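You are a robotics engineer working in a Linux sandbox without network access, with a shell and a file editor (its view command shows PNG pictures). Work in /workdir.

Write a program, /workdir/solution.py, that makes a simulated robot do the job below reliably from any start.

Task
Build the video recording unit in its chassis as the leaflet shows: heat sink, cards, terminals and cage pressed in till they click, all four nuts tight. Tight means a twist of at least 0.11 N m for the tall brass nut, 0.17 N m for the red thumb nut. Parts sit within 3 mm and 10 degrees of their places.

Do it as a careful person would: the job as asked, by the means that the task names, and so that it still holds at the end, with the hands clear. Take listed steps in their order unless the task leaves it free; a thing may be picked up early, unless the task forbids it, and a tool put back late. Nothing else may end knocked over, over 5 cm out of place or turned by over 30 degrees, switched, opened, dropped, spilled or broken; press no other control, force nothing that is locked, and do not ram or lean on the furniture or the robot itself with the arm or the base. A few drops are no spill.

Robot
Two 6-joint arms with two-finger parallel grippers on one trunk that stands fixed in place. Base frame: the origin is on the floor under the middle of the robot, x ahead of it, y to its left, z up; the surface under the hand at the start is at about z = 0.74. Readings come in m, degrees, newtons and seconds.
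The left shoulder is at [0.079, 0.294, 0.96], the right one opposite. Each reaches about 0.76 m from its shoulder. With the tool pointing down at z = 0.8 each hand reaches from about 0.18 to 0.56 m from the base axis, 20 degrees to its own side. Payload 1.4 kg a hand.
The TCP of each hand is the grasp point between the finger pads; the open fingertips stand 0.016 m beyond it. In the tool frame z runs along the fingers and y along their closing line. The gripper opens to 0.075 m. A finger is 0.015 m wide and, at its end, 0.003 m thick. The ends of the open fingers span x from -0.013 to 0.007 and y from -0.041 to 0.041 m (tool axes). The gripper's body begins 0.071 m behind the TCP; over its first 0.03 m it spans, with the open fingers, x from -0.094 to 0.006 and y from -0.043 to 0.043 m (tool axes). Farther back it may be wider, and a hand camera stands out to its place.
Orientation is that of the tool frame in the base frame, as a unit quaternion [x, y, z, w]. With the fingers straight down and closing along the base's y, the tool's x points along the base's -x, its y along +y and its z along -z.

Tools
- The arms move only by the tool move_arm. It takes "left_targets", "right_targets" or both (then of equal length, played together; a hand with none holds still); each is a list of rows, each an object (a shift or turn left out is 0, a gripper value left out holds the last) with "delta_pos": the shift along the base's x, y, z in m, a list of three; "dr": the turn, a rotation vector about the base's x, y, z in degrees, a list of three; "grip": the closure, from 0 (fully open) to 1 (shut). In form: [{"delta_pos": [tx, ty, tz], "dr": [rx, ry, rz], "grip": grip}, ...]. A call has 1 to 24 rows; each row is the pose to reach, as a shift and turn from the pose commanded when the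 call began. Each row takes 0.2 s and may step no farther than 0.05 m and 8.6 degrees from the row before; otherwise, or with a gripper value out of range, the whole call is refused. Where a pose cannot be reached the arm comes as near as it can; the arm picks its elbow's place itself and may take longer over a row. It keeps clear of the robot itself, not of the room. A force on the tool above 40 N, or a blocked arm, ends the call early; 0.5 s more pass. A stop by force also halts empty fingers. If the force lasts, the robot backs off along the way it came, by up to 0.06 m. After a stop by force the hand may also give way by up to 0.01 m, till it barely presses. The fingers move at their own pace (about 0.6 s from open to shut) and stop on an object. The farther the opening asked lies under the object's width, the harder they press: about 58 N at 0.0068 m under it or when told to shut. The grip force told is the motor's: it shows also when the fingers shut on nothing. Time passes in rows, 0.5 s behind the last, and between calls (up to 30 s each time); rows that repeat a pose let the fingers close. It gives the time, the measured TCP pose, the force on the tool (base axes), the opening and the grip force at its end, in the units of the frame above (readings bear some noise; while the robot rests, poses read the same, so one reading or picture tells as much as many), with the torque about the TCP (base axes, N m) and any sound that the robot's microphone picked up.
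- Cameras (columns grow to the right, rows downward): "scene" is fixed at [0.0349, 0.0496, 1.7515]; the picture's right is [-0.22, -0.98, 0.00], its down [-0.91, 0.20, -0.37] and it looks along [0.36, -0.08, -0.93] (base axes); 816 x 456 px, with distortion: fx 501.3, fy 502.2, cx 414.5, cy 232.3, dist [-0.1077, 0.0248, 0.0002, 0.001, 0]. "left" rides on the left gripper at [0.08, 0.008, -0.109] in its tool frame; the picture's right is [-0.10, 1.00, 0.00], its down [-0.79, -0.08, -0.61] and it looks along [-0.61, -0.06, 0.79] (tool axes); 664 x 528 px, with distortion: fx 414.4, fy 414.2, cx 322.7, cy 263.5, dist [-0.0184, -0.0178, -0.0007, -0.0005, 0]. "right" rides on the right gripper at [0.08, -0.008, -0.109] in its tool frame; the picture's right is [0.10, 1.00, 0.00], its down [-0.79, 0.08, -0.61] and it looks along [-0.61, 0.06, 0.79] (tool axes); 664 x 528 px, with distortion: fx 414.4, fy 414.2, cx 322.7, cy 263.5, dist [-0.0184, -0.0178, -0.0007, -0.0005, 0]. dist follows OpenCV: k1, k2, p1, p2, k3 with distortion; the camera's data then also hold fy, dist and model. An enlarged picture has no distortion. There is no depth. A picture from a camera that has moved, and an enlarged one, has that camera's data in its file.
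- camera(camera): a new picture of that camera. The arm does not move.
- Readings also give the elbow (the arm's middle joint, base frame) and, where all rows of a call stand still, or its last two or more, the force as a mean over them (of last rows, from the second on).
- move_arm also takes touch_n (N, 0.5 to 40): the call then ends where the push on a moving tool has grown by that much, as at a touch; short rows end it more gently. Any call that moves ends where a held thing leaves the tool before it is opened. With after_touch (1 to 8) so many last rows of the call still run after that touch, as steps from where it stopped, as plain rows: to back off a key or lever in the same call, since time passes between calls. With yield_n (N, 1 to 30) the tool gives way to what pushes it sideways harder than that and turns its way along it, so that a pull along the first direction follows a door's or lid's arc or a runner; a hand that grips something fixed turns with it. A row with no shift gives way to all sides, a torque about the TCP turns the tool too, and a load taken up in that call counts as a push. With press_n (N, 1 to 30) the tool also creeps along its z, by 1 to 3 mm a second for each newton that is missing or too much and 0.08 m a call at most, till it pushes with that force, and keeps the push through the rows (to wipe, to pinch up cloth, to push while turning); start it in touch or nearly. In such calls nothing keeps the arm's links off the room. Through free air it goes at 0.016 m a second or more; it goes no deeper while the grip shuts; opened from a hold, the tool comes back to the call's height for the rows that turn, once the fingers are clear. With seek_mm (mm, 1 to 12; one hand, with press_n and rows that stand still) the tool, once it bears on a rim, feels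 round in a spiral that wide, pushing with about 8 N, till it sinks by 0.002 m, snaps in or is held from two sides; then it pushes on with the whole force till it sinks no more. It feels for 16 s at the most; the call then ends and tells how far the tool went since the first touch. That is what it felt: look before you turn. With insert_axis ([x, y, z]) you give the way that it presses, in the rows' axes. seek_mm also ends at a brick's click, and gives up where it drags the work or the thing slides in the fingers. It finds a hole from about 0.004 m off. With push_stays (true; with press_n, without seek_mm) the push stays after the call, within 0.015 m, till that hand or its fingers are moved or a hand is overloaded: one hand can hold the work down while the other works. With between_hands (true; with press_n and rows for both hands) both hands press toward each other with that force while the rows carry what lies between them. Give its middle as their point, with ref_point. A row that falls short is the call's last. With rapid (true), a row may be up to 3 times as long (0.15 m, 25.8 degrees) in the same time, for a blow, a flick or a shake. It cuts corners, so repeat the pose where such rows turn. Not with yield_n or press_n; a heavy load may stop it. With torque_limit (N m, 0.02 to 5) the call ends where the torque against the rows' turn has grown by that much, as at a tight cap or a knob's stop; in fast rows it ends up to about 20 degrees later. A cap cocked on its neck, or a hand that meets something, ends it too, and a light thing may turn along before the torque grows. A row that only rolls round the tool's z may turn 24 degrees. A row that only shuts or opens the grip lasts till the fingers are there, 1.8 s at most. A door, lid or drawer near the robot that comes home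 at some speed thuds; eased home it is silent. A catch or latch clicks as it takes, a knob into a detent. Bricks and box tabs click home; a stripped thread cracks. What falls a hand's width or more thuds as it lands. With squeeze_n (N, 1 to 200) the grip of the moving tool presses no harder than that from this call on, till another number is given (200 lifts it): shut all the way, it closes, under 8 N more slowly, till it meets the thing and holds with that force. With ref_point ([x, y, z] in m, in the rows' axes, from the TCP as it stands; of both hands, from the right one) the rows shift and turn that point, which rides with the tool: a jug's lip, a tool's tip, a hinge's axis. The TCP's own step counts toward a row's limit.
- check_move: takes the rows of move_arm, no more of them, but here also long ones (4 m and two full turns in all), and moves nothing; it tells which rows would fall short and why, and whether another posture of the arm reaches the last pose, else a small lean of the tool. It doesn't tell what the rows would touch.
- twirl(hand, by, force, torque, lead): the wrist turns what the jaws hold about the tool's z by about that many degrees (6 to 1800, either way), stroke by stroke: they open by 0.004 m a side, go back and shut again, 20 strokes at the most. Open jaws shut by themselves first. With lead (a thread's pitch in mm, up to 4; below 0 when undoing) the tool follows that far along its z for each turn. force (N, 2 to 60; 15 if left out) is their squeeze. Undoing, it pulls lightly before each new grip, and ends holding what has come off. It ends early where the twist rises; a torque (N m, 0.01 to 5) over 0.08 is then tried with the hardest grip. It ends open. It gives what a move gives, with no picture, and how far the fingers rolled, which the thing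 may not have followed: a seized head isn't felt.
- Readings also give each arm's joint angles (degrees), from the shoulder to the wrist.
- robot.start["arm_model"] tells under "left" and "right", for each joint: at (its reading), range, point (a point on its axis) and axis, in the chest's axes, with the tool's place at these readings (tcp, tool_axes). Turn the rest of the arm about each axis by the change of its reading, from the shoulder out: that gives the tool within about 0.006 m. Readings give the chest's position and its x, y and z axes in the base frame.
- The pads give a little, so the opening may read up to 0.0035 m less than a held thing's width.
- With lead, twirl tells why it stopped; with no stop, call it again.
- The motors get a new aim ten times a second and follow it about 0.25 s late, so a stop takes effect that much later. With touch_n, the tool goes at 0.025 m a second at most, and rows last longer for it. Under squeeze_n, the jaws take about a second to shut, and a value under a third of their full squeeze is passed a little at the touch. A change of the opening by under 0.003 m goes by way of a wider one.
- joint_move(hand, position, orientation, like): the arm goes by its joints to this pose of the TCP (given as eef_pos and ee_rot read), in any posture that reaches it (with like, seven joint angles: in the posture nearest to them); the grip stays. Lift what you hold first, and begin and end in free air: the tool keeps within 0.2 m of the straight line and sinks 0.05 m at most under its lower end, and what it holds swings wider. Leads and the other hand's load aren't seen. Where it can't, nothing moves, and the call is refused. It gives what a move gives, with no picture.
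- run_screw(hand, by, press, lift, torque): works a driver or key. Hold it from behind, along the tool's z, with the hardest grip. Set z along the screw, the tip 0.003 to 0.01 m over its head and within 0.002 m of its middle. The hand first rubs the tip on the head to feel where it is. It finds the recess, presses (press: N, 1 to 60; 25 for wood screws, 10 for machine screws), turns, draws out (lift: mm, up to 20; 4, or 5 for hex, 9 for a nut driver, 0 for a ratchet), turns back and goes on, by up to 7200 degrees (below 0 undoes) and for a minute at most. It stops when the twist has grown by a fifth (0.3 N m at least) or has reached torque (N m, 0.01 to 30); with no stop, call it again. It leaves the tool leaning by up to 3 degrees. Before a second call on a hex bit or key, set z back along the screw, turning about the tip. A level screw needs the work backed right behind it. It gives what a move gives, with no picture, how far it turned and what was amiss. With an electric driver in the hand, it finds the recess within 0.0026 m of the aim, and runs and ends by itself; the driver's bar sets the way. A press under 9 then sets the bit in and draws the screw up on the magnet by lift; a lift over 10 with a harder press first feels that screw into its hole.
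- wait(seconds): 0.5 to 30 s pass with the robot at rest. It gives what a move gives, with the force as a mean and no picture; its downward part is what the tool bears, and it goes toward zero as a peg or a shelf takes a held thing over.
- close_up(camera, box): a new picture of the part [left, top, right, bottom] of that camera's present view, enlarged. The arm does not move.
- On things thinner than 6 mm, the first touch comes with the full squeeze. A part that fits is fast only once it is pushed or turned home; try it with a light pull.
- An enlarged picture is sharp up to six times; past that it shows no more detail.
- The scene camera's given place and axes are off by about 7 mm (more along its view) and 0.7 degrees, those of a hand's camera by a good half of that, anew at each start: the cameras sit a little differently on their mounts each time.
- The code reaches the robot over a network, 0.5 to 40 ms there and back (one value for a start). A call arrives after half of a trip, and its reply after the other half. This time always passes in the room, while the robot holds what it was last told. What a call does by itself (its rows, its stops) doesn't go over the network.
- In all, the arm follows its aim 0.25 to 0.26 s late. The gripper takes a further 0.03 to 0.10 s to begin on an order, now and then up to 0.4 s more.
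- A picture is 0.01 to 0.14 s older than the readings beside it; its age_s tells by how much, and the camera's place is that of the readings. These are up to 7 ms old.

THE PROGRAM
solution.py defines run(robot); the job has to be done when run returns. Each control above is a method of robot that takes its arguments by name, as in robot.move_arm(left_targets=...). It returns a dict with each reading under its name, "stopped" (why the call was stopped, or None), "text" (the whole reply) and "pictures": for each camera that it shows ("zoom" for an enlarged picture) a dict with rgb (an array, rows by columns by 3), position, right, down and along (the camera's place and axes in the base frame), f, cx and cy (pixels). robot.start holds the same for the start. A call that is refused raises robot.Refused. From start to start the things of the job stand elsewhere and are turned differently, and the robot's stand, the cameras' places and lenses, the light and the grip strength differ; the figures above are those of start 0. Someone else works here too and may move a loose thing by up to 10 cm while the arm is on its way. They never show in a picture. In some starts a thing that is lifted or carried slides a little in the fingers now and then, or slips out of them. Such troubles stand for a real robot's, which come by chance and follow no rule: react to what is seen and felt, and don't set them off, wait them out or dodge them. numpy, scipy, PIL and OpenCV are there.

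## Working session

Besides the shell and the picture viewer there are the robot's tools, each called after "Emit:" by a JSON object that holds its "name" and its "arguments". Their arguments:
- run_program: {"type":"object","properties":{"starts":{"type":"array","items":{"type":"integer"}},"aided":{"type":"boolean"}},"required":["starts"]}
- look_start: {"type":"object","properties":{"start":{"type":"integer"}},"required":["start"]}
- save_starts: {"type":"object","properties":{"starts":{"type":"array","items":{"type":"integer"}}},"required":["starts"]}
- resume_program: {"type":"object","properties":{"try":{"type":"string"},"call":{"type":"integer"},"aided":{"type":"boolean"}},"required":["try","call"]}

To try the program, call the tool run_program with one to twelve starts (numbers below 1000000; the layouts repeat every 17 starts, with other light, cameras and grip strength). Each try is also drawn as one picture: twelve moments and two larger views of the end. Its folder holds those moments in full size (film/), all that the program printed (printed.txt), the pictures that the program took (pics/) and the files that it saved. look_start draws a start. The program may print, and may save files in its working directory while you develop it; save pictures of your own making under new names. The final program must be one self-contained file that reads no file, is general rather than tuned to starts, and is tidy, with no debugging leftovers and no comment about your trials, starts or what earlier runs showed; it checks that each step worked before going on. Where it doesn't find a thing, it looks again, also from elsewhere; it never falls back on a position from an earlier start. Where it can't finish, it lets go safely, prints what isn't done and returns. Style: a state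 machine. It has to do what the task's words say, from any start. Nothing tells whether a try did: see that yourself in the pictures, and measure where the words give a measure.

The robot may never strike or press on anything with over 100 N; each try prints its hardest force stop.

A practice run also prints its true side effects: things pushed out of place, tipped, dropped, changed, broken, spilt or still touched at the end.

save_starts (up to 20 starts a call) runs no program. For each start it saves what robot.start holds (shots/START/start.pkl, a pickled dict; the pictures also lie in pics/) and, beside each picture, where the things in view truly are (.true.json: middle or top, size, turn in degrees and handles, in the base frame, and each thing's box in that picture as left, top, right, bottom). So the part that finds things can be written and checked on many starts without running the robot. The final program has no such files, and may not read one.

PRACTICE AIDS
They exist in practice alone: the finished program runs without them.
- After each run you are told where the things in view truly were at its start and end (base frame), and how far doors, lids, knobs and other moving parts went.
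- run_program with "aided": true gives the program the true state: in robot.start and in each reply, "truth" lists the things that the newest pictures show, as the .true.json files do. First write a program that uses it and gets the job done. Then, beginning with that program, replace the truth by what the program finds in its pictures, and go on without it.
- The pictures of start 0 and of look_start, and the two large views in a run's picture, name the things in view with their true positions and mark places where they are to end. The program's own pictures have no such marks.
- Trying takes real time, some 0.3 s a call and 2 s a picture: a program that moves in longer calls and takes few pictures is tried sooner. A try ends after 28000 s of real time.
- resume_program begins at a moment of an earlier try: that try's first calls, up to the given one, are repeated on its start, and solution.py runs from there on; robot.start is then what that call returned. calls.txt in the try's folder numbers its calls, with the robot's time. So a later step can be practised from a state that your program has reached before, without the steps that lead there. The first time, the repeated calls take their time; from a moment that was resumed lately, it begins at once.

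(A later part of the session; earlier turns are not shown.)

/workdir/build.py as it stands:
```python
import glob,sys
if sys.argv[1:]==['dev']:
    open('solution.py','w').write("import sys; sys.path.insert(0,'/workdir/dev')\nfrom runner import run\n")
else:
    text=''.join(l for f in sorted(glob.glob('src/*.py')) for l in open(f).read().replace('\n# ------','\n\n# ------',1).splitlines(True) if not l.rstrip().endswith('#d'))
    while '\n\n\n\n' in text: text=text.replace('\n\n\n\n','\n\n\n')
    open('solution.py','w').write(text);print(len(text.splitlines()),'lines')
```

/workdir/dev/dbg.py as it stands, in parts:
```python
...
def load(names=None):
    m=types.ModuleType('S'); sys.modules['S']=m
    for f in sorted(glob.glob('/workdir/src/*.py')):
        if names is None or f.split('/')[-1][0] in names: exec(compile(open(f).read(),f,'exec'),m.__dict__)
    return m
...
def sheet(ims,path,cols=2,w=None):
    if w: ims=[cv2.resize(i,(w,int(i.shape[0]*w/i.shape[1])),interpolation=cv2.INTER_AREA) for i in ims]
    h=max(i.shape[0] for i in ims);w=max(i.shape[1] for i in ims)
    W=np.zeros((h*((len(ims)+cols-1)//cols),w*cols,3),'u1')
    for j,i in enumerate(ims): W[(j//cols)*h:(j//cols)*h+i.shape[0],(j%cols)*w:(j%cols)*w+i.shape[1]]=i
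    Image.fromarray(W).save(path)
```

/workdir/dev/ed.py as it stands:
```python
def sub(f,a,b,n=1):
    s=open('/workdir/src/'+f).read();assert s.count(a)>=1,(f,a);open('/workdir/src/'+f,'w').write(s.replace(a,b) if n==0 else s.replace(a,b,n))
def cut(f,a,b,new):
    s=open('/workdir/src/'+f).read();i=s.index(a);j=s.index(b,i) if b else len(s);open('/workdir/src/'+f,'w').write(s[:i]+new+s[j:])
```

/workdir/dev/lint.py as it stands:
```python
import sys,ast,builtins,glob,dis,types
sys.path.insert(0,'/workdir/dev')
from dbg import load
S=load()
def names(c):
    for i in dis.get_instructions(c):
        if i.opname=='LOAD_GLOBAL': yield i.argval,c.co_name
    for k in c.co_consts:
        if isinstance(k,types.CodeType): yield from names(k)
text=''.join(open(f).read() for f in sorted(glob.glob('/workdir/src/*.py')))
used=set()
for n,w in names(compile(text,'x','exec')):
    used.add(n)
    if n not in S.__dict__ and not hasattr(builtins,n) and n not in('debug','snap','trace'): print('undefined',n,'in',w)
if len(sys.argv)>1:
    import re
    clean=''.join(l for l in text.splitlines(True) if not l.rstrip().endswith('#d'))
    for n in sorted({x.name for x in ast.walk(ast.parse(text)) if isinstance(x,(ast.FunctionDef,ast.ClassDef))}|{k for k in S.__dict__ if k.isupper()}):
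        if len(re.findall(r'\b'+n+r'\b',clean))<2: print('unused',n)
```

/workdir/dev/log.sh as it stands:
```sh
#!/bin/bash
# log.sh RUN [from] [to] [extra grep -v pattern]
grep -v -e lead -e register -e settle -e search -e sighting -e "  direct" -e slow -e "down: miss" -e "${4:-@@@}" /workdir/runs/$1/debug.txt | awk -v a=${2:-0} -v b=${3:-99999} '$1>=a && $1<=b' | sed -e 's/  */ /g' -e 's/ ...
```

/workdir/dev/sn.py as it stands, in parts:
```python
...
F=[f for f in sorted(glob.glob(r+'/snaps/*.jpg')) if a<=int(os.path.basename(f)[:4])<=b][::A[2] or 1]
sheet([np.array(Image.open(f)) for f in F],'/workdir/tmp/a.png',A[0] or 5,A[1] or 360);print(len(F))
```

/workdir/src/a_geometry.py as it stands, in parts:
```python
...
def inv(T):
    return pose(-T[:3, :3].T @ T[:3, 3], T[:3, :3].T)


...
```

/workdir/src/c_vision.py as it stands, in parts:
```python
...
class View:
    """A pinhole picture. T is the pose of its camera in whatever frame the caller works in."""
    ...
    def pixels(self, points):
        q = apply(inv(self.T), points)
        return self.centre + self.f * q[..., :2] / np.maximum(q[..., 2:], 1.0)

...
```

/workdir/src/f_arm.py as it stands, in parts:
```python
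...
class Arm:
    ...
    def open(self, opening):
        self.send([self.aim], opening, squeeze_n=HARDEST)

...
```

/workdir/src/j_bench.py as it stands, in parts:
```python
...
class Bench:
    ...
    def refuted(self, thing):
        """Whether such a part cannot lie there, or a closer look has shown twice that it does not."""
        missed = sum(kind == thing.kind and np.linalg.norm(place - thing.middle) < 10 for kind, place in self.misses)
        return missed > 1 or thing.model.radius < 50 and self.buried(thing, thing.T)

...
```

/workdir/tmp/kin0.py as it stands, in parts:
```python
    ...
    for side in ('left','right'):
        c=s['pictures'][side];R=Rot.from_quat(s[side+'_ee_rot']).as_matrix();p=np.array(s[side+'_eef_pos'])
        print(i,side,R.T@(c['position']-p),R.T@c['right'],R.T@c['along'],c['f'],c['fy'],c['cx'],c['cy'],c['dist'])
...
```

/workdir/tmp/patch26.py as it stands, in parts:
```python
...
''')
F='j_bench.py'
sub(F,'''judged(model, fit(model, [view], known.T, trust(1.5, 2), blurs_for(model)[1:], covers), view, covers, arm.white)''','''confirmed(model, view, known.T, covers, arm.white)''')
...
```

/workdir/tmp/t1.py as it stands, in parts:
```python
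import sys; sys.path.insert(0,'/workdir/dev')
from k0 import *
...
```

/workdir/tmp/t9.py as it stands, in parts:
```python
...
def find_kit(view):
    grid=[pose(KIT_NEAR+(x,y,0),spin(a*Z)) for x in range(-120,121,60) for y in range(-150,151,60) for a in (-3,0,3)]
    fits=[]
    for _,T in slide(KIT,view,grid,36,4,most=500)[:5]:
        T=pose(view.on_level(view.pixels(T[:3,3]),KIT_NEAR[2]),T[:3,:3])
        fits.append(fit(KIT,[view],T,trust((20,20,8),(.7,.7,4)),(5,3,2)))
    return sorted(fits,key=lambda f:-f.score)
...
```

View /workdir/runs/034_start139/film.png

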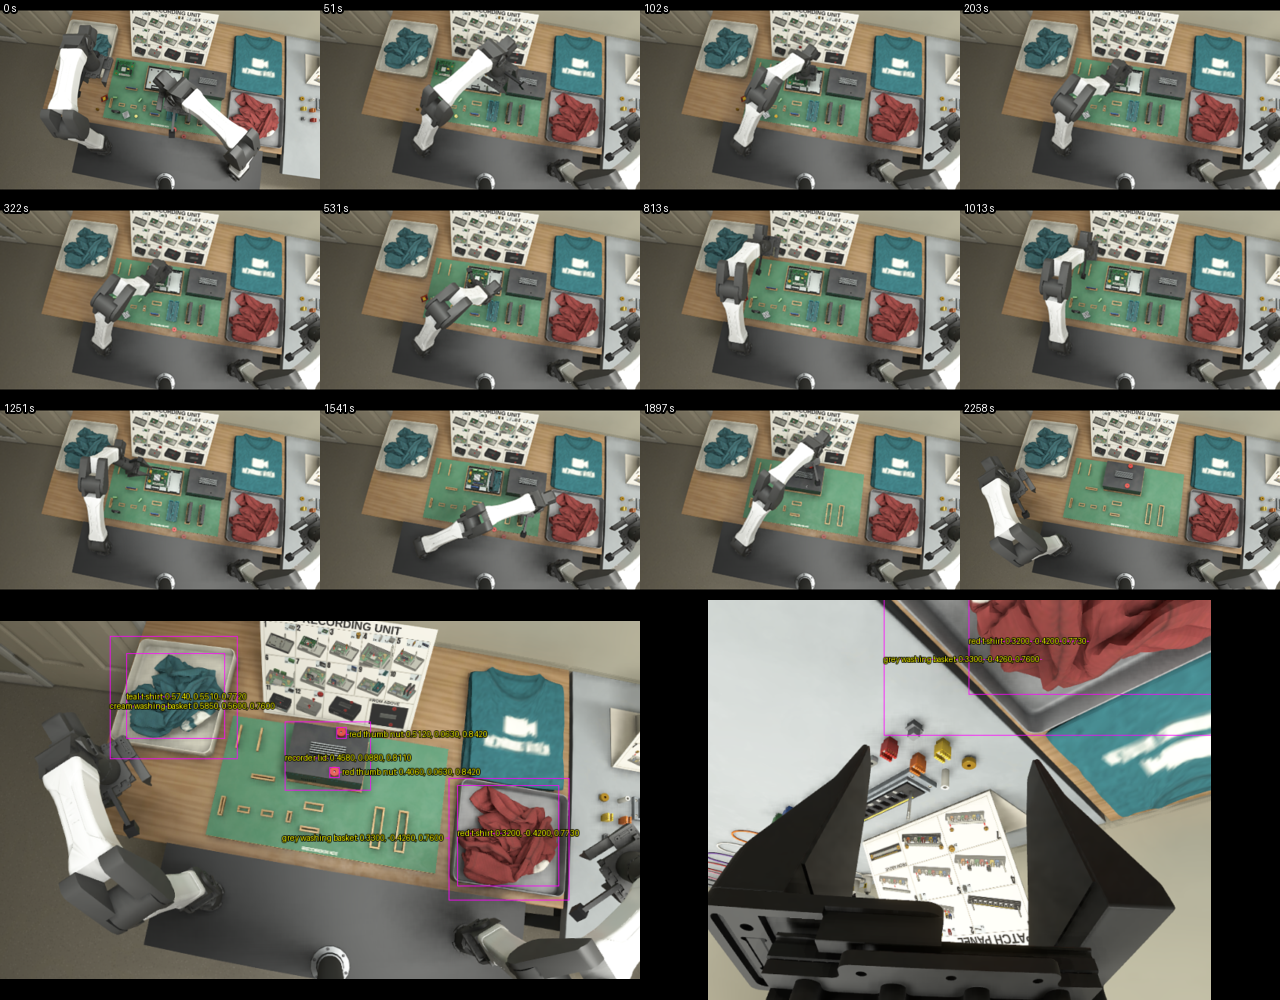

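```bash
cd /workdir; ls shots/3 shots/3/pics; cat > tmp/leaf.py <<'E'
import sys; sys.path.insert(0,'/workdir/dev')
from dbg import *
S=load(); S.debug=S.snap=S.trace=lambda *a:None
ims=[]
for n in range(17):
    st=pickle.load(open(f'/workdir/shots/{n}/start.pkl','rb'))
    v=S.View(st['pictures']['scene']); kit=S.find_kit(v).T
    v.T=S.inv(kit)@v.T
    g=np.stack(np.meshgrid(np.arange(220,60,-1),np.arange(300,-300,-1),[S.TABLE_Z],indexing='ij'),-1)[:,:,0]
    im=cv2.remap(np.uint8(v.rgb),np.float32(v.pixels(g)),None,cv2.INTER_CUBIC).copy()
    cv2.line(im,(300-196,220-117),(300+235,220-117),(255,0,255),1)
    cv2.putText(im,str(n),(5,20),0,0.7,(255,0,0),2)
    ims.append(im)
sheet(ims,'/workdir/tmp/a.png',3)
E
python tmp/leaf.py
```

```text
shots/3:
pics
start.pkl

shots/3/pics:
000_left.json
000_left.png
000_left.true.json
000_right.json
000_right.png
000_right.true.json
000_scene.json
000_scene.png
000_scene.true.json
```

View /workdir/tmp/a.png

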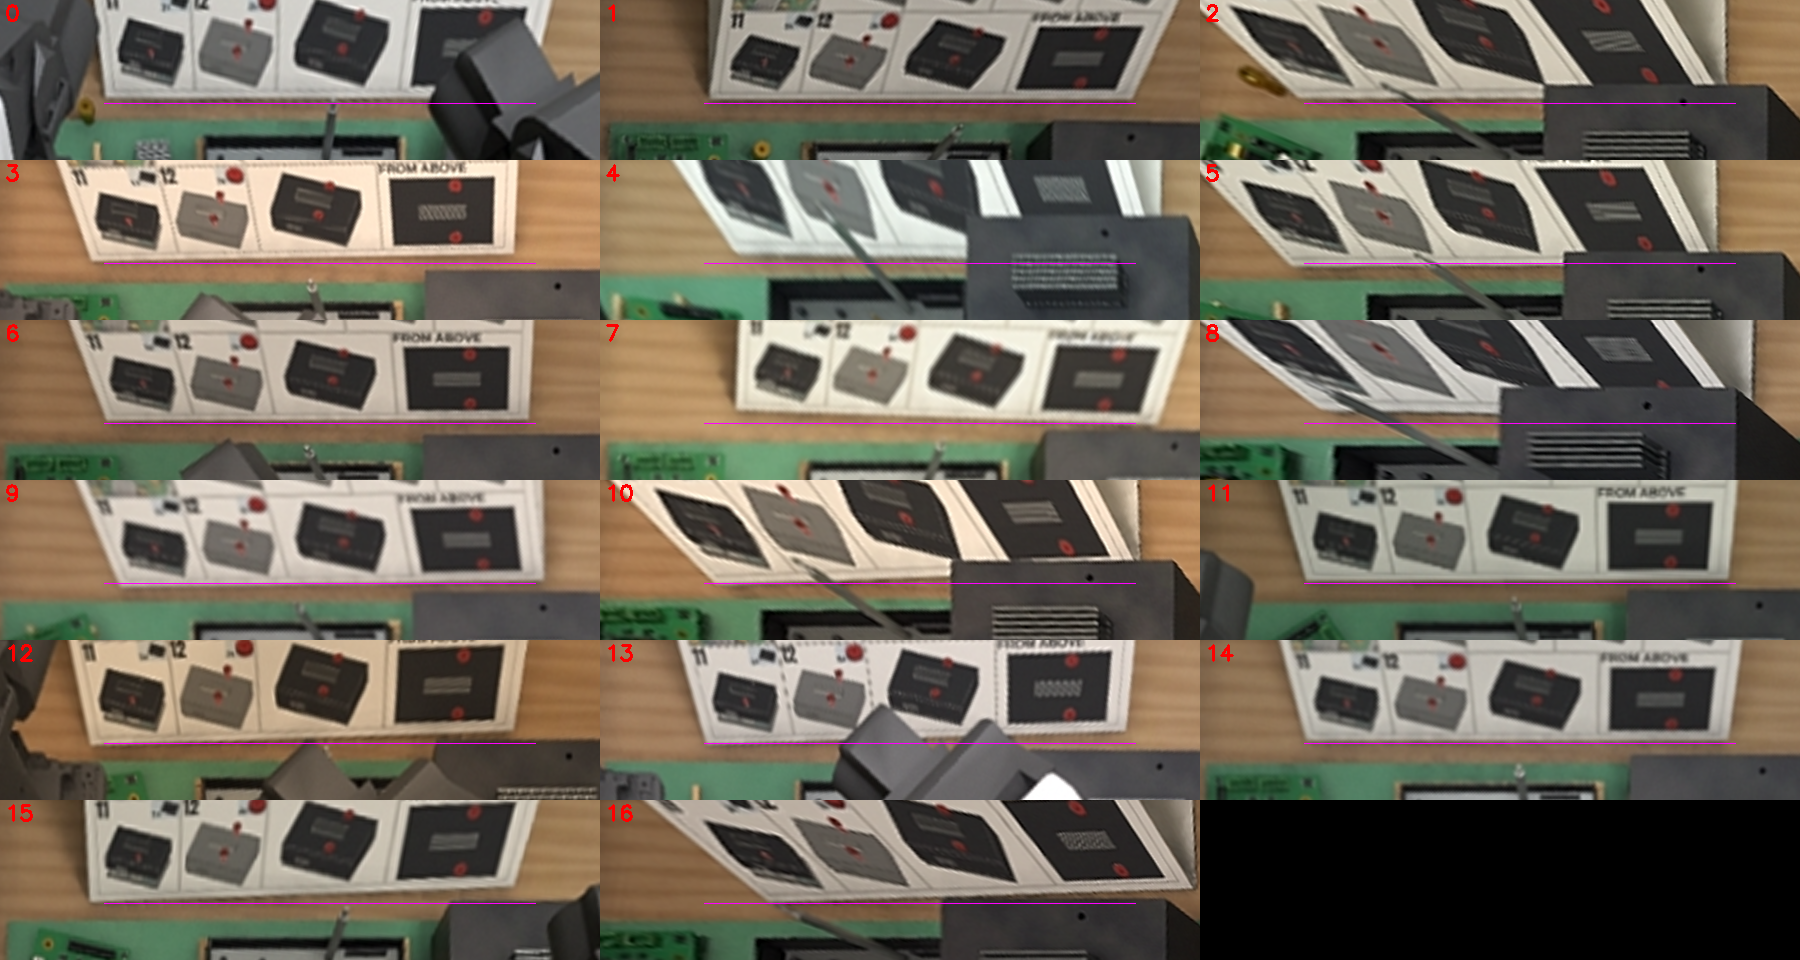

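```bash
cd /workdir; W=170 dev/log.sh 034_start138 405 480 stroke | head -60; echo ----; W=170 dev/log.sh 034_start145 1040 1075 | head -40
```

```text
 407 665.9 at grip: miss [-0.8 0.3 0.4] 0.3 force [2.9 -0.2 -0.1]
 408 667.2 closed: width 14.2 of 16.0 squeeze 43.3 miss [1. 0.1 2.8]
 410 669.6 UNSTEADY left [0. -0.2 -0.1 -0.3 0.1 -0.1] [2. -0.1 3.8 -0.1 -0.6 0.1]
 413 674.7 UNSTEADY left [0. 0.2 0.8 -0.2 -0.1 0.] [-2.6 2.3 -6.5 0.5 0.6 -0.]
 416 675.8 true [-17.0, 69.8, 57.0] yaw -35.0 tilt 2 [45.0, 68.0]
 416 675.8 true [29.0, -4.2, 23.0] yaw 27.0 tilt 0 [12.0, 34.0]
 416 675.8 held 0.33/0.78 e1/19 from anchor [-5.8 0.4 -3.1 -0.2 -3. -0.] SLID
 420 678.9 true [-22.0, 74.8, 39.0] yaw -35.0 tilt 3 [27.0, 50.0]
 420 678.9 true [29.0, -4.2, 23.0] yaw 27.0 tilt 0 [12.0, 34.0]
 420 678.9 held 0.87/0.87 e21/21 from anchor [0.4 -0.1 0.6 0.2 2.4 -0.1] 
 421 681.5 lowered to 3.5: [1.2 1. 5.5 0.2 -0.3 0.] 
 424 684.2 push 2: off [-1.2 2.3 -1.6] turn [0.4 0.4 0.1] F [0.5 0.1 2.7] w 14.2 
 426 684.2 true [-19.0, 79.8, 26.0] yaw -34.0 tilt 0 [15.0, 37.0]
 426 684.2 true [29.0, -4.2, 23.0] yaw 27.0 tilt 0 [11.0, 34.0]
 426 684.2 held 0.87/0.87 e12/12 from anchor [0.6 -0. 0.7 0.1 2.7 -0.] 
 426 684.2 seen at [0.5 5.2 2.7 0.5 -0.3 -0.]
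 429 687.6 tug [4.2 11.8 7.7]
 429 687.6 TROUBLE in lower: the brass nut does not go in
 433 690.0 true [-19.0, 71.8, 43.0] yaw -34.0 tilt 2 [31.0, 54.0]
 433 690.0 true [29.0, -4.2, 23.0] yaw 27.0 tilt 0 [12.0, 34.0]
 433 690.0 held 0.87/0.87 e22/22 from anchor [0.3 -0.1 0.7 0.2 2.6 -0.1] 
 435 694.1 UNSTEADY left [-0.2 0.1 0. -0.1 0.1 -0.] [-1. -1.1 -0.7 0.1 -0. -0.1]
 436 695.2 lowered to 3.5: [2.1 -0.7 6.2 -0.1 -0.5 0.] 
 438 697.0 push 2: off [1.7 -0.8 -0.4] turn [-0.3 -0.7 0.] F [1.5 -1.7 -0.2] w 14.2 
 440 697.0 true [-18.0, 74.8, 27.0] yaw -34.0 tilt 2 [16.0, 38.0]
 440 697.0 true [29.0, -4.2, 23.0] yaw 27.0 tilt 0 [12.0, 34.0]
 440 697.0 held 0.86/0.86 e12/12 from anchor [0.5 -0. 0.7 0. 2.7 -0.] 
 440 697.0 seen at [1.9 1.1 3.5 -0.3 -1.5 0.]
 443 700.6 tug [8.7 7.1 4.5]
 443 700.6 TROUBLE in lower: the brass nut does not go in
 449 705.5 true [-20.0, 70.8, 50.0] yaw -35.0 tilt 1 [39.0, 61.0]
 449 705.5 true [29.0, -5.2, 23.0] yaw 27.0 tilt 0 [12.0, 34.0]
 449 705.5 held 0.87/0.87 e23/23 from anchor [0.3 -0.1 0.7 0.1 2.5 -0.1] 
 452 707.1 true [-22.0, 74.8, 40.0] yaw -35.0 tilt 0 [29.0, 51.0]
 452 707.1 true [29.0, -5.2, 23.0] yaw 27.0 tilt 0 [12.0, 34.0]
 452 707.1 held 0.84/0.86 e19/23 from anchor [0.3 -0.1 0.7 0.1 2.7 -0.1] 
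 453 709.9 lowered to 3.5: [2.7 -2.1 7.8 -0.1 -0.5 0.] 
 455 711.7 push 2: off [-0.3 -2.2 1.9] turn [-0.1 -0.4 -0.] F [1.2 -1.6 1.3] w 14.2 
 457 711.7 true [-18.0, 73.8, 29.0] yaw -35.0 tilt 1 [18.0, 40.0]
 457 711.7 true [29.0, -5.2, 23.0] yaw 27.0 tilt 0 [12.0, 34.0]
 457 711.7 held 0.86/0.86 e14/14 from anchor [0.5 -0. 0.6 0.1 2.5 -0.] 
 457 711.7 seen at [1.4 -0.4 5.6 -0.1 -1.1 0.]
 460 715.3 tug [9.1 7.3 3.]
 460 715.3 TROUBLE in lower: the brass nut does not go in
 462 717.7 plan 15.3 left w16 lean 51>48 onto ground [140. 219. 0.] > [-228. 260. 0.]
 466 724.3 true [-225.0, 258.8, 26.0] yaw 11.0 tilt 4 [14.0, 37.0]
 466 724.3 true [29.0, -5.2, 23.0] yaw 27.0 tilt 0 [12.0, 34.0]
 466 724.3 held 0.89/0.89 e20/20 from anchor [0.2 -0.1 0.8 0.1 2.4 -0.1] 
 469 725.9 true [-228.0, 264.8, 20.0] yaw 11.0 tilt 3 [9.0, 32.0]
 469 725.9 true [29.0, -5.2, 23.0] yaw 27.0 tilt 0 [12.0, 34.0]
 469 725.9 held 0.86/0.86 e20/20 from anchor [0.2 -0. 0.8 0.1 2.5 -0.] 
 470 728.3 lowered to 0.0: [0.3 -2.8 1.4 -0.3 -0.4 0.] 
 474 732.8 plan 2.8 right w16 lean 27>27 onto seat [-228. 260. 11.] > [-24. 75. 12.]
 480 747.7 true [-225.0, 259.8, 11.0] yaw 17.0 tilt 0 [0.0, 22.0]
 480 747.7 true [29.0, -5.2, 23.0] yaw 27.0 tilt 0 [12.0, 34.0]
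 480 747.7 ranged [0. 0. 0.]
 480 747.7 seen 0.83 c0.85 s1.00 moved 3.7 0.2
----
1040 1658.3 stroke 1822 twist 0.01 off [3. -0.8 6.7 0.4 -1. 0.2] sq 54.8 
1042 1664.9 stroke 1890 twist -0.04 off [3. -0.7 6.6 0.2 -1. -0.4] sq 54.7 
1051 1676.7 test 1958 twists [0.09 0.03 0.05 -0.02 0.03 0.03 0. 0.02] sq 54.9 
1053 1683.0 stroke 2025 twist -0.03 off [2.5 -0.6 3.8 0.3 -0.5 -0.4] sq 54.8 
1054 1686.7 TROUBLE in turn_nut: the fingers did not close on the nut
1060 1691.5 true [52.0, -24.2, 92.0] yaw 175.0 tilt 0 [85.0, 99.0]
1060 1691.5 true [-268.0, -308.2, 2.0] yaw -70.0 tilt 90 [-15.0, 19.0]
1060 1691.5 seated 0.77 c0.84 s0.78 n249 off [1.4 -0.4 -1. 0.5 0.8 -0.]
1060 1691.5 stroke right 60.0 lean 48
1062 1695.6 UNSTEADY right [-0.1 0.1 -1.3 0.2 0.1 -0.1] [4.9 1.7 6.8 0.5 -0.9 0.1]
1065 1696.7 true [52.0, -24.2, 92.0] yaw 175.0 tilt 0 [85.0, 99.0]
1065 1696.7 true [-268.0, -308.2, 2.0] yaw -70.0 tilt 90 [-15.0, 19.0]
1071 1703.5 at grip: miss [0.6 -0.3 -0.] 0.4 force [0.2 -0.6 0.2]
```

```bash
cd /workdir; W=170 dev/log.sh 034_start145 45 110 | head -50; echo; grep -h ranged runs/034*/debug.txt | awk '{$1="";$2="";print}' | sort | uniq -c | sort -rn | head -30; cat src/l_hands.py
```

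```text
 47 71.8 == board [10. 35. 10.]
 47 71.8 plan 7.0 left w12 lean 30>30 onto seat [17. 240. 16.] > [10. 35. 10.]
 51 79.0 true [17.0, 239.8, 15.0] yaw -70.0 tilt 0 [8.0, 23.0]
 51 79.0 seen 0.73 c0.78 s0.94 moved 1.2 0.2
 57 86.5 at grip: miss [1. 0.7 -3.7] 0.2 force [-2.4 0. 2.6]
 57 86.5 TROUBLE in grip: the fingers did not get round the part
 60 90.0 plan 6.9 left w12 lean 30>30 onto seat [17. 240. 16.] > [10. 35. 10.]
 62 90.0 true [17.0, 239.8, 15.0] yaw -70.0 tilt 0 [8.0, 23.0]
 62 90.0 seen 0.71 c0.78 s0.94 moved 0.3 0.2
 68 97.5 at grip: miss [1.1 -0.3 -3.1] 0.3 force [-2.2 0.5 1.3]
 68 97.5 TROUBLE in grip: the fingers did not get round the part
 75 105.8 true [17.0, 239.8, 15.0] yaw -70.0 tilt 0 [8.0, 23.0]
 80 113.8 true [17.0, 239.8, 15.0] yaw -70.0 tilt 0 [8.0, 23.0]
 80 113.8 located board 0.76 c0.56 s0.95 at [16.8 239.8 8.1] up [-0. 0. 1.]
 80 113.8 plan 7.1 left w12 lean 30>30 onto seat [17. 240. 15.] > [10. 35. 10.]
 84 125.5 true [17.0, 239.8, 15.0] yaw -70.0 tilt 0 [8.0, 23.0]
 84 125.5 seen 0.75 c0.78 s0.93 moved 0.1 0.2
 87 129.6 at grip: miss [0.7 -0.8 -4.] 0.2 force [-1.6 -0.2 3.3]
 87 129.6 TROUBLE in grip: the fingers did not get round the part
 90 133.2 plan 7.1 left w12 lean 30>30 onto seat [17. 240. 16.] > [10. 35. 10.]
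 92 133.2 true [17.0, 239.8, 15.0] yaw -70.0 tilt 0 [8.0, 23.0]
 92 133.2 seen 0.74 c0.77 s0.94 moved 0.2 0.1
 101 143.4 at grip: miss [-0.1 0.4 -1.8] 0.2 force [-1.3 0.5 0.8]
 102 144.3 closed: width 10.9 of 12.0 squeeze 55.0 miss [-0.6 0.6 -2.1]
 108 151.1 true [7.0, 39.8, 40.0] yaw -90.0 tilt 1 [32.0, 48.0]
 108 151.1 held 0.59/0.59 e237/238 from anchor [1. -0. 0.4 -0.1 0.1 0.] 
 109 154.8 lowered to 5.0: [-1.6 -1. 2.1 -0.3 0.2 -0.2] 

     54   ranged [0. 0. 0.]
      2   ranged [ 0. -0. -0.]
      1   ranged [ 8.2 -4.1 -3.3]
      1   ranged [ 4.8 -1.4 -1.7]
      1   ranged [ 1.1 -0.6 -0.6]
      1   ranged [ 0.6 -0. -0.3]
      1   ranged [ 0.3 -0.3 -0.2]

# ------------------------------------------------------------------------------------------- taking and putting

SQUEEZE, EMPTY = 50.0, 0.6


def within_reach(arm, T, point=(0, 0, 0)):
    """The tool pose, leant about a point of the tool as little as the arm needs to take it."""
    waist = np.radians(arm.readings(T)[0])
    poses = np.array([turned(T, sign * a * at(np.sin(waist), -np.cos(waist), 0), apply(T, point))
                      for a in np.arange(0, 25, 0.5) for sign in (1, -1)])
    spare = np.minimum(arm.reach(poses), 0.75 * LEEWAY)
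    return poses[spare.argmax()]


def above(arm, relief, T, least, shell, room):
    """The lowest tool pose, at least so high above T, at which a shell has that much room."""
    for height in np.arange(least, 160, 4):
        lifted = within_reach(arm, shifted(T, height * Z), foot_of(arm, T))
        if relief.room(lifted[None], shell)[0] > room:
            break
    return lifted


def widest_gap(arm, relief, T, width, most):
    """How far each finger can stand off a part without coming near other things."""
    gaps = np.arange(1.0, min(most, (WIDEST - width) / 2) + 0.1, 0.5)
    rooms = np.array([relief.room(T[None], hand_shell(arm.side, width + 2 * g))[0] for g in gaps])
    return gaps[np.argmax(np.minimum(gaps, rooms + 0.5) + 0.01 * gaps)]


def way_down(arm, relief, T, height):
    """The sideways shift that leaves the hand and its load the most room as they come down to a height over T."""
    shifts = np.array([0 * X] + [r * spin(a * Z) @ X for r in (4, 8) for a in range(0, 360, 45)])
    rooms = [relief.room(np.array([shifted(T, shift + h * Z) for h in np.arange(height, height + 90, 12)]), arm.shell()).min()
             for shift in shifts]
    return shifts[np.argmax(np.minimum(rooms, 6) - 0.1 * np.linalg.norm(shifts, axis=1))]


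def feasible(arm, relief, T, width):
    """Whether the arm can take a tool pose with the fingers that far apart."""
    return arm.reach(T[None])[0] > 0.5 and relief.room(T[None], hand_shell(arm.side, width) * np.float32([1, 1, 1, 0]))[0] > -0.3


def rise(arm, height):
    arm.settle(within_reach(arm, shifted(arm.T, height * Z)), 5, 2)


def look_at(bench, arm, thing):
    """A picture enlarged to the place where a part was last known to lie."""
    return bench.look(arm, around(thing.middle, 1.4 * thing.model.radius + 5))[0]


def descend(arm, tool, height):
    """Comes straight down to a tool pose from that high above it."""
    arm.settle(within_reach(arm, shifted(tool, height * Z)))
    arm.glide([tool], 5.0)
    for _ in range(2):
        if arm.miss(tool)[2] > -3.5 and np.abs(arm.miss(tool)).max() > 1.3:
            arm.glide([tool])
    debug(f"  at grip: miss {arm.miss(tool).round(1)} {gap(tool, arm.T)[1]:.1f} force {arm.force}")  #d
    if np.abs(arm.miss(tool)).max() > 3:
        raise Trouble("the fingers did not get round the part")


def shut_on(arm, width):
    return max(width - 3.3, 0.25 * width) < arm.width < width + 2.5


def take(bench, arm, thing, move):
    """From above the part: goes down round it, shuts the fingers and lifts it."""
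    tool, model = move.start @ move.pick, thing.model
    arm.open(move.width + 2 * widest_gap(arm, bench.relief(thing), tool, move.width, 6))
    tips = apply(tool, FINGER_TIP)[:, 2].min()
    descend(arm, tool, apply(move.start, model.corners)[:, 2].max() + 6 - tips)
    x, _, z, _, turn, _ = difference(inv(move.start @ move.grip) @ arm.T, HERE)
    arm.close(SQUEEZE)
    debug(f"  closed: width {arm.width:.1f} of {move.width:.1f} squeeze {arm.squeeze} miss {arm.miss(tool).round(1)}")  #d
    askew = angle(move.pick[:3, 1], move.grip[:3, 1])
    if not shut_on(arm, move.width + 0.2 * askew):
        raise Trouble(f"the fingers did not close on the {thing.kind}")
    bench.things.remove(thing)
    arm.load = Thing(thing.kind, inv(move.grip @ pose((x, 0, z), spin(turn * Y))))
    arm.anchor = arm.load.T
    rise(arm, 22 + 0.017 * askew * model.radius)


def look_at_load(bench, arm):
    """Learns from one pair of pictures where the arm is and how the part sits in its fingers.
    Tells whether the part has slid from where the fingers took it."""
    load, model, T = arm.load, arm.load.model, arm.T
    if arm.width < EMPTY:
        raise Trouble(f"the {load.kind} has slipped out")
    view, _ = bench.look(arm, around(apply(T, load.middle), 1.3 * model.radius + 14))
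    covers = arm.cover()[:1] + bench.covers(view.T[:3, 3], apply(T, load.middle), model.radius + 10)
    view.T, covers = arm.mount, [(other, inv(arm.T) @ where) for other, where in covers]
    blurs, tcp = (1.2, 0.8, 0.5, 0.3, max(0.22, model.radius / 300)), np.zeros(3)
    tilt = 0.35 if arm.width < 30 else 1.0
    found = fit(model, [view], load.T, trust((1.2, 0.2, 1.2), (tilt, 2.5, tilt)), blurs, covers, tcp, arm.anchor)
    starts = slide(model, view, [turned(load.T, a * Y, tcp) for a in range(-30, 31, 6)], 14, 0.7, covers)[:3]
    other = max([found] + [fit(model, [view], start, trust((5, 0.25, 5), (tilt, 12, tilt)), blurs, covers, tcp, arm.anchor)
                           for _, start in starts], key=lambda f: f.score)
    here, there = (apply(each.T, model.middle) for each in (found, other))
    odds = 1.5 if abs(angle(there - here + 1e-9, here - view.T[:3, 3]) - 90) > 63 and gap(found.T, other.T)[1] < 8 else 1.15
    slid = other.score > found.score + 0.06 and evidence(model, other, view, covers) > odds * evidence(model, found, view, covers)
    debug(f"  held {found.score:.2f}/{other.score:.2f} e{evidence(model, found, view, covers):.0f}/{evidence(model, other, view, covers):.0f} from anchor {difference((other if slid else found).T @ inv(arm.anchor), HERE).round(1)}", "SLID" * slid)  #d
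    load.T = other.T if slid else found.T
    arm.anchor = load.T if slid else arm.anchor
    snap(f"held {found.score:.2f}/{other.score:.2f}", view, [(model, load.T), (bench.unit(), inv(arm.T))], covers + [(model, load.T)])  #d
    return slid


def foot_of(arm, T=None):
    """The point of the tool's frame that is level with the load's lowest point and under its middle, now or at T.
    Of an empty hand it is the TCP."""
    if arm.load is None:
        return np.zeros(3)
    T = arm.T if T is None else T
    held, model = T @ arm.load.T, arm.load.model
    return apply(inv(T), [*apply(held, model.middle)[:2], apply(held, model.corners)[:, 2].min()])


def hold_at(arm, goal, height=0.0):
    """The tool pose that holds the load so far above a pose."""
    return shifted(like(arm.load.kind, goal, arm.T @ arm.load.T), height * Z) @ inv(arm.load.T)


def load_offset(arm, goal):
    """The shift and turn by which the load is off a pose."""
    held = arm.T @ arm.load.T
    return difference(held, like(arm.load.kind, goal, held))


def push(arm, T, force, slant=0.0):
    """Presses the load down with a force, slanted by a share of the hand's lean, while the tool keeps to T."""
    foot = foot_of(arm)
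    done = arm.steer([arm.posture(T, force * unit(slant * T[:3, 2] - (1 - slant) * Z), foot)], 0, 0)
    debug(f"   push {force:.0f}: off {(-arm.miss(T, foot)).round(1)} turn {difference(arm.T, T)[3:].round(1)} F {arm.force} w {arm.width:.1f} {arm.heard}")  #d
    return done


def wiggle(arm, T, force, sideways):
    """Rubs the load round a pose under a light push, so that it finds its way in."""
    foot = foot_of(arm)
    pulls = [spin(a * Z) @ X * sideways * min(a / 900, (1440 - a) / 120, 1) for a in range(60, 1441, 60)]
    arm.steer([arm.posture(T, pull - force * Z, foot) for pull in pulls], 0)
    debug(f"   wiggle: off {(-arm.miss(T, foot)).round(1)} turn {difference(arm.T, T)[3:].round(1)} {arm.heard}")  #d


def play_of(arm):
    """How far the load's foot strays when it is tugged to either side."""
    T, foot, strays = arm.T, foot_of(arm), []
    for pull in (3, -3, 0):
        arm.steer([arm.posture(T, pull * unit(T[:3, 1] * (1, 1, 0)) - Z, foot)], 0, checked=False)
        strays.append(np.hypot(*arm.miss(T, foot)[:2]))
    debug(f"   tug {np.round(strays, 1)}")  #d
    return max(strays)


def withdraw(bench, arm):
    """Rises clear with empty fingers and opens them."""
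    arm.unload()
    arm.settle(above(arm, bench.relief(), arm.T, 20, swept_shell(arm.side, arm.width), 3), 5, 2)
    arm.open(WIDEST)


def part_fingers(bench, arm, but=None):
    """Stops pressing and opens the fingers as far as there is room."""
    arm.steer([arm.q], 0)
    width = arm.width + 1.2
    arm.open(width + 2 * widest_gap(arm, bench.relief(but), arm.T, width, 5))


def let_go(bench, arm):
    """Opens the fingers. Gives the part as it should now lie."""
    thing = Thing(arm.load.kind, arm.T @ arm.load.T)
    arm.unload()
    part_fingers(bench, arm)
    bench.things.append(thing)
    return thing
```

```bash
cd /workdir; grep -B3 -A6 -h -e "ranged \[ 8.2" -e "ranged \[ 4.8" -e "ranged \[ 1.1" runs/034*/debug.txt | grep -v -e register -e settle | cut -c1-150
```

```text
 364  607.4      true [130.0, 219.8, 1.0] yaw -59.0 tilt 0 [-10.0, 12.0]
 364  607.4      true [29.0, -4.2, 23.0] yaw -18.0 tilt 0 [11.0, 34.0]
 364  607.4   ranged [ 4.8 -1.4 -1.7]
 364  607.4   seen 0.82 c0.55 s1.00 moved 3.8 0.1
 364  607.4   direct inf; pick [inf, inf] seat [np.float64(2.7), np.float64(1.6)]
 364  607.4   direct 16.1; pick [np.float64(11.0), inf] seat [np.float64(2.7), np.float64(1.6)]
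 364  607.4 plan 23.1 left w16 lean 51>51 onto seat [133. 219.  -1.] > [-24.  75.  12.]
 368  616.4      true [130.0, 219.8, 1.0] yaw -59.0 tilt 0 [-10.0, 12.0]
 368  616.4      true [29.0, -4.2, 23.0] yaw -18.0 tilt 0 [11.0, 34.0]
 368  616.4   ranged [ 8.2 -4.1 -3.3]
 368  616.4   seen 0.82 c0.49 s1.00 moved 3.3 0.0
 373  623.2   at grip: miss [-0.5  0.7 -0.2] 0.4 force [-7.2  2.5  1.4]
 374  624.3   closed: width 14.8 of 16.0 squeeze 42.1 miss [-0.5  1.5 -0.7]
--
 400  656.8      true [130.0, 219.8, 1.0] yaw -59.0 tilt 0 [-10.0, 12.0]
 400  656.8      true [29.0, -4.2, 23.0] yaw 27.0 tilt 0 [12.0, 34.0]
 400  656.8   ranged [ 1.1 -0.6 -0.6]
 400  656.8   seen 0.83 c0.78 s1.00 moved 3.6 0.1
 407  665.9   at grip: miss [-0.8  0.3  0.4] 0.3 force [ 2.9 -0.2 -0.1]
 408  667.2   closed: width 14.2 of 16.0 squeeze 43.3 miss [1.  0.1 2.8]
```

```bash
cd /workdir; W=170 dev/log.sh 034_start138 372 402 stroke; sed -n 150,302p src/f_arm.py
```

```text
 377 624.7 test 2258 twists [0.06 0.08 0.13 0.23] sq 59.0 
 382 630.9 test 2284 twists [0.17 0.48 0.18 0.13] sq 59.1 
 390 637.1 true [130.0, 219.8, 1.0] yaw -59.0 tilt 0 [-10.0, 12.0]
 390 637.1 true [29.0, -4.2, 23.0] yaw 27.0 tilt 0 [12.0, 34.0]
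 390 637.1 seated 0.86 c0.76 s0.83 n213 off [-0. -0. -0.7 -0.1 0.1 -0.]
 390 637.1 == brass nut [-24. 75. 11.6]
 390 637.1 plan 15.3 left w16 lean 51>51 onto seat [131. 220. 1.] > [-24. 75. 12.]
 396 651.0 true [130.0, 219.8, 1.0] yaw -59.0 tilt 0 [-10.0, 12.0]
 396 651.0 true [29.0, -4.2, 23.0] yaw 27.0 tilt 0 [12.0, 34.0]
 396 651.0 ranged [0.6 -0. -0.3]
 396 651.0 seen 0.81 c0.81 s1.00 moved 6.0 0.1
 396 651.0 plan 14.4 left w16 lean 51>51 onto seat [137. 218. 1.] > [-24. 75. 12.]
 400 656.8 true [130.0, 219.8, 1.0] yaw -59.0 tilt 0 [-10.0, 12.0]
 400 656.8 true [29.0, -4.2, 23.0] yaw 27.0 tilt 0 [12.0, 34.0]
 400 656.8 ranged [1.1 -0.6 -0.6]
 400 656.8 seen 0.83 c0.78 s1.00 moved 3.6 0.1
    def readings(self, T):
        return self.calibration.readings(inv(self.local) @ T)

    def reach(self, poses):
        """The leeway that the joints and the trunk leave at these world poses; negative where the arm cannot go."""
        q = self.readings(poses)
        spare = leeway(q)
        some = spare > 0
        if some.any():
            spare[some] = np.minimum(spare[some], 2 * (trunk_room(self.side, q[some]) - self.wary) - 2.5)
        return spare

    def shell(self):
        """The hand with what it holds."""
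        hand = hand_shell(self.side, self.width)
        if self.load is None:
            return hand
        return np.vstack([hand, shell_of(apply(self.load.T, self.load.model.skin), 0)])

    def cover(self):
        """What hides things from the hand's camera."""
        T = self.T
        return [(hand_cover(round(self.width * 2) / 2), T)] + ([(self.load.model, T @ self.load.T)] if self.load else [])

    def send(self, aims, openings=None, checked=True, **options):
        """Plays the aims as rows, each with its opening of the fingers. Tells whether they all ran.
        If checked, a surprising reading at their end is taken again."""
        openings = np.clip(np.broadcast_to(self.opening if openings is None else openings, len(aims)), 0, WIDEST)
        self.opening, lag = float(openings[-1]), difference(self.read, self.aim)
        for k in range(0, len(aims), ROWS):
            steps = [difference(T, self.aim) for T in aims[k:k + ROWS]]
            rows = [{"delta_pos": (s[:3] / 1000).tolist(), "dr": s[3:].tolist(), "grip": float(1 - opening / WIDEST)}
                    for s, opening in zip(steps, openings[k:])]
            reply = self.call("move_arm", **{self.side + "_targets": rows}, **options)
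            self.note(reply)
            self.wary = min(self.wary + 3 * ("robot's body" in reply["text"]), 9)
            trace(self, aims[k:k + ROWS])  #d
            self.aim, self.slipped = aims[k:k + ROWS][-1], "left the tool" in reply["text"]
            if reply["stopped"] or "out of reach" in reply["text"]:
                self.steady()
                self.aim, self.sag = self.read, self.sag * (not reply["stopped"])
                return False
        if checked and np.linalg.norm((difference(self.read, self.aim) - lag)[:3]) > 5:
            self.steady()
        return True

    def follow(self, legs):
        """Moves the aim straight in joint space through the postures of each leg, easing in and out of the legs."""
        aims, start = [], joints(self.side, self.aim)
        for leg in legs:
            corners = np.vstack([start, leg])
            fine = np.vstack([corners[:1]] + [np.linspace(a, b, 7)[1:] for a, b in zip(corners, corners[1:])])
            poses = [chain(self.side, q)[0] for q in fine]
            run = np.cumsum([0] + [max(d / ROW_SHIFT, a / ROW_TURN, 1e-6) for d, a in map(gap, poses, poses[1:])])
            size = run[-1] * 1.03
            count = int(np.ceil(size + min(size, 2) / 2))
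            speeds = np.minimum(np.minimum(np.arange(count), np.arange(count)[::-1]) / 2 + 0.5, 1)
            marks = run[-1] * np.cumsum(speeds) / speeds.sum()
            aims += [chain(self.side, q)[0] for q in np.array([np.interp(marks, run, column) for column in fine.T]).T]
            start = corners[-1]
        return self.send(aims + aims[-1:])

    def posture(self, T, force=(0, 0, 0), point=(0, 0, 0)):
        """The joint aims that hold the tool at T while a point of it pushes with a force (N)."""
        q = bent(self.readings(T), STRAIGHTEST)
        J = jacobian(self.side, q, apply(chain(self.side, q)[0], point))
        return q + np.degrees(J[:3]).T @ force / STIFFNESS

    def rows(self, postures, lead=1.0):
        """The aims that lead through joint aims, each joint led by that share of its friction."""
        postures, aims = np.array(postures), [self.aim]
        earlier = np.vstack([np.tile(self.q, (4, 1)), postures])[:len(postures)]
        for q in postures + lead * FRICTION * np.tanh((postures - earlier) / SCATTER):
            last, goal = aims[-1], chain(self.side, q)[0]
            count = int(max(np.divide(gap(last, goal), (ROW_SHIFT, ROW_TURN)))) + 1
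            aims += [blend(last, goal, (k + 1) / count) for k in range(count)]
        return aims[1:]

    def steer(self, postures, lead=1.0, rest=1, checked=True):
        """Plays joint aims and then rests for some rows. Tells whether they all ran."""
        aims = self.rows(postures, lead)
        return self.send(aims + aims[-1:] * rest, checked=checked)

    def glide(self, goals, step=6.0, point=(0, 0, 0), force=(0, 0, 0)):
        """Moves a point of the tool straight from pose to pose, by about step mm a row."""
        postures = []
        for start, goal in zip([self.T, *goals], goals):
            count = int(max(np.divide(gap(start, goal, point), (step, step)))) + 1
            postures += [self.posture(blend(start, goal, (k + 1) / count, point), force, point) for k in range(count)]
        if not self.steer(postures):
            raise Trouble("the arm was stopped")

    def miss(self, T, point=(0, 0, 0)):
        return apply(T, point) - apply(self.T, point)

    def shift_aim(self, miss):
        self.aim, self.sag = displaced(self.aim, miss), self.sag + miss * (self.load is not None)

    def learn_aim(self, T):
        """In free air, what the tool misses of a pose beyond its scatter is owed to the load or to a stop."""
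        q = bent(self.readings(T), STRAIGHTEST)
        share = 0.95 - 0.85 * np.exp(-np.sum(((q - self.q) / SCATTER) ** 2) / 40)
        miss = share * difference(self.read, chain(self.side, q)[0])
        self.shift_aim(miss)
        return miss

    def unload(self):
        self.shift_aim(-self.sag)
        self.load = None

    def settle(self, T, within=(1.5, 1.5, 2.5), tries=3, point=(0, 0, 0)):
        """Glides to a pose in free air, again till it is there."""
        learnt = np.zeros(6)
        for again in range(tries):
            before = self.miss(T, point)
            self.glide([T], 8.0, point)
            miss = self.miss(T, point)
            held_back = again and np.hypot(*miss[:2]) > max(9, 0.7 * np.hypot(*before[:2]), miss[2])
            if held_back or max(before[2], miss[2]) < -20:
                self.shift_aim(-learnt)
                raise Trouble("something is in the hand's way")
            learnt += self.learn_aim(T)
            debug(f"   settle {miss.round(1)} {gap(T, self.T)[1]:.1f}")  #d
            if (np.abs(miss) < within).all() and gap(T, self.T)[1] < 1.0:
                break

    def open(self, opening):
        self.send([self.aim], opening, squeeze_n=HARDEST)

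    def close(self, force=HARDEST):
        self.send([self.aim], 0, squeeze_n=force)

    def frame_round(self, points, least=110):
        """The corners of the part of the camera's view that shows some world points."""
        q = apply(inv(self.T @ self.mount), points)
        pixels = HAND_CENTRE + HAND_FOCUS * q[:, :2] / np.maximum(q[:, 2:], 1)
        half = HAND_SIZE / 2 * np.clip((np.ptp(pixels, axis=0) / HAND_SIZE).max(), least / HAND_SIZE[0], 1)
        middle = np.clip((pixels.min(0) + pixels.max(0)) / 2, half, HAND_SIZE - half)
        return np.r_[middle - half, middle + half].round().astype(int).tolist()

    def picture(self, points=None):
        """A picture of the hand's camera at rest, enlarged to these world points if any are given."""
        for again in range(3):
            if points is None:
                view = View(self.call("camera", camera=self.side)["pictures"][self.side])
            else:
                view = View(self.call("close_up", camera=self.side, box=self.frame_round(points))["pictures"]["zoom"])
            if gap(view.told, self.read @ self.told_mount)[0] < 1.3 + again:
                break
            debug("MOVED", self.side, difference(view.told, self.read @ self.told_mount).round(1))  #d
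            self.steady()
        view.T = self.T @ self.mount
        return view
```

```bash
cd /workdir; PYTHONPATH=dev python - <<'E'
from ed import *
sub('j_bench.py','np.linalg.norm(place - thing.middle) < 10 for kind','np.linalg.norm(place - thing.middle) < 15 for kind',1)
E
echo '{"keep":0,"until":"t>3300"}' > dev/cfg.json
python build.py && python dev/lint.py; grep -n "debug\|snap(\|trace(\|#d\|open(\"" solution.py | head; python -c "import solution; print('ok')"; cp solution.py tmp/final_035.py; df -h /workdir | tail -1
```

```text
3048 lines
1370:    turn = np.sqrt(np.trace(doubt[3:, 3:]) / 3)
1371:    shift = np.hypot(np.sqrt(np.trace(doubt[:3, :3]) / 3), 4 * turn)
ok
/dev/vda        252G  4.1G   78G   5% /
```

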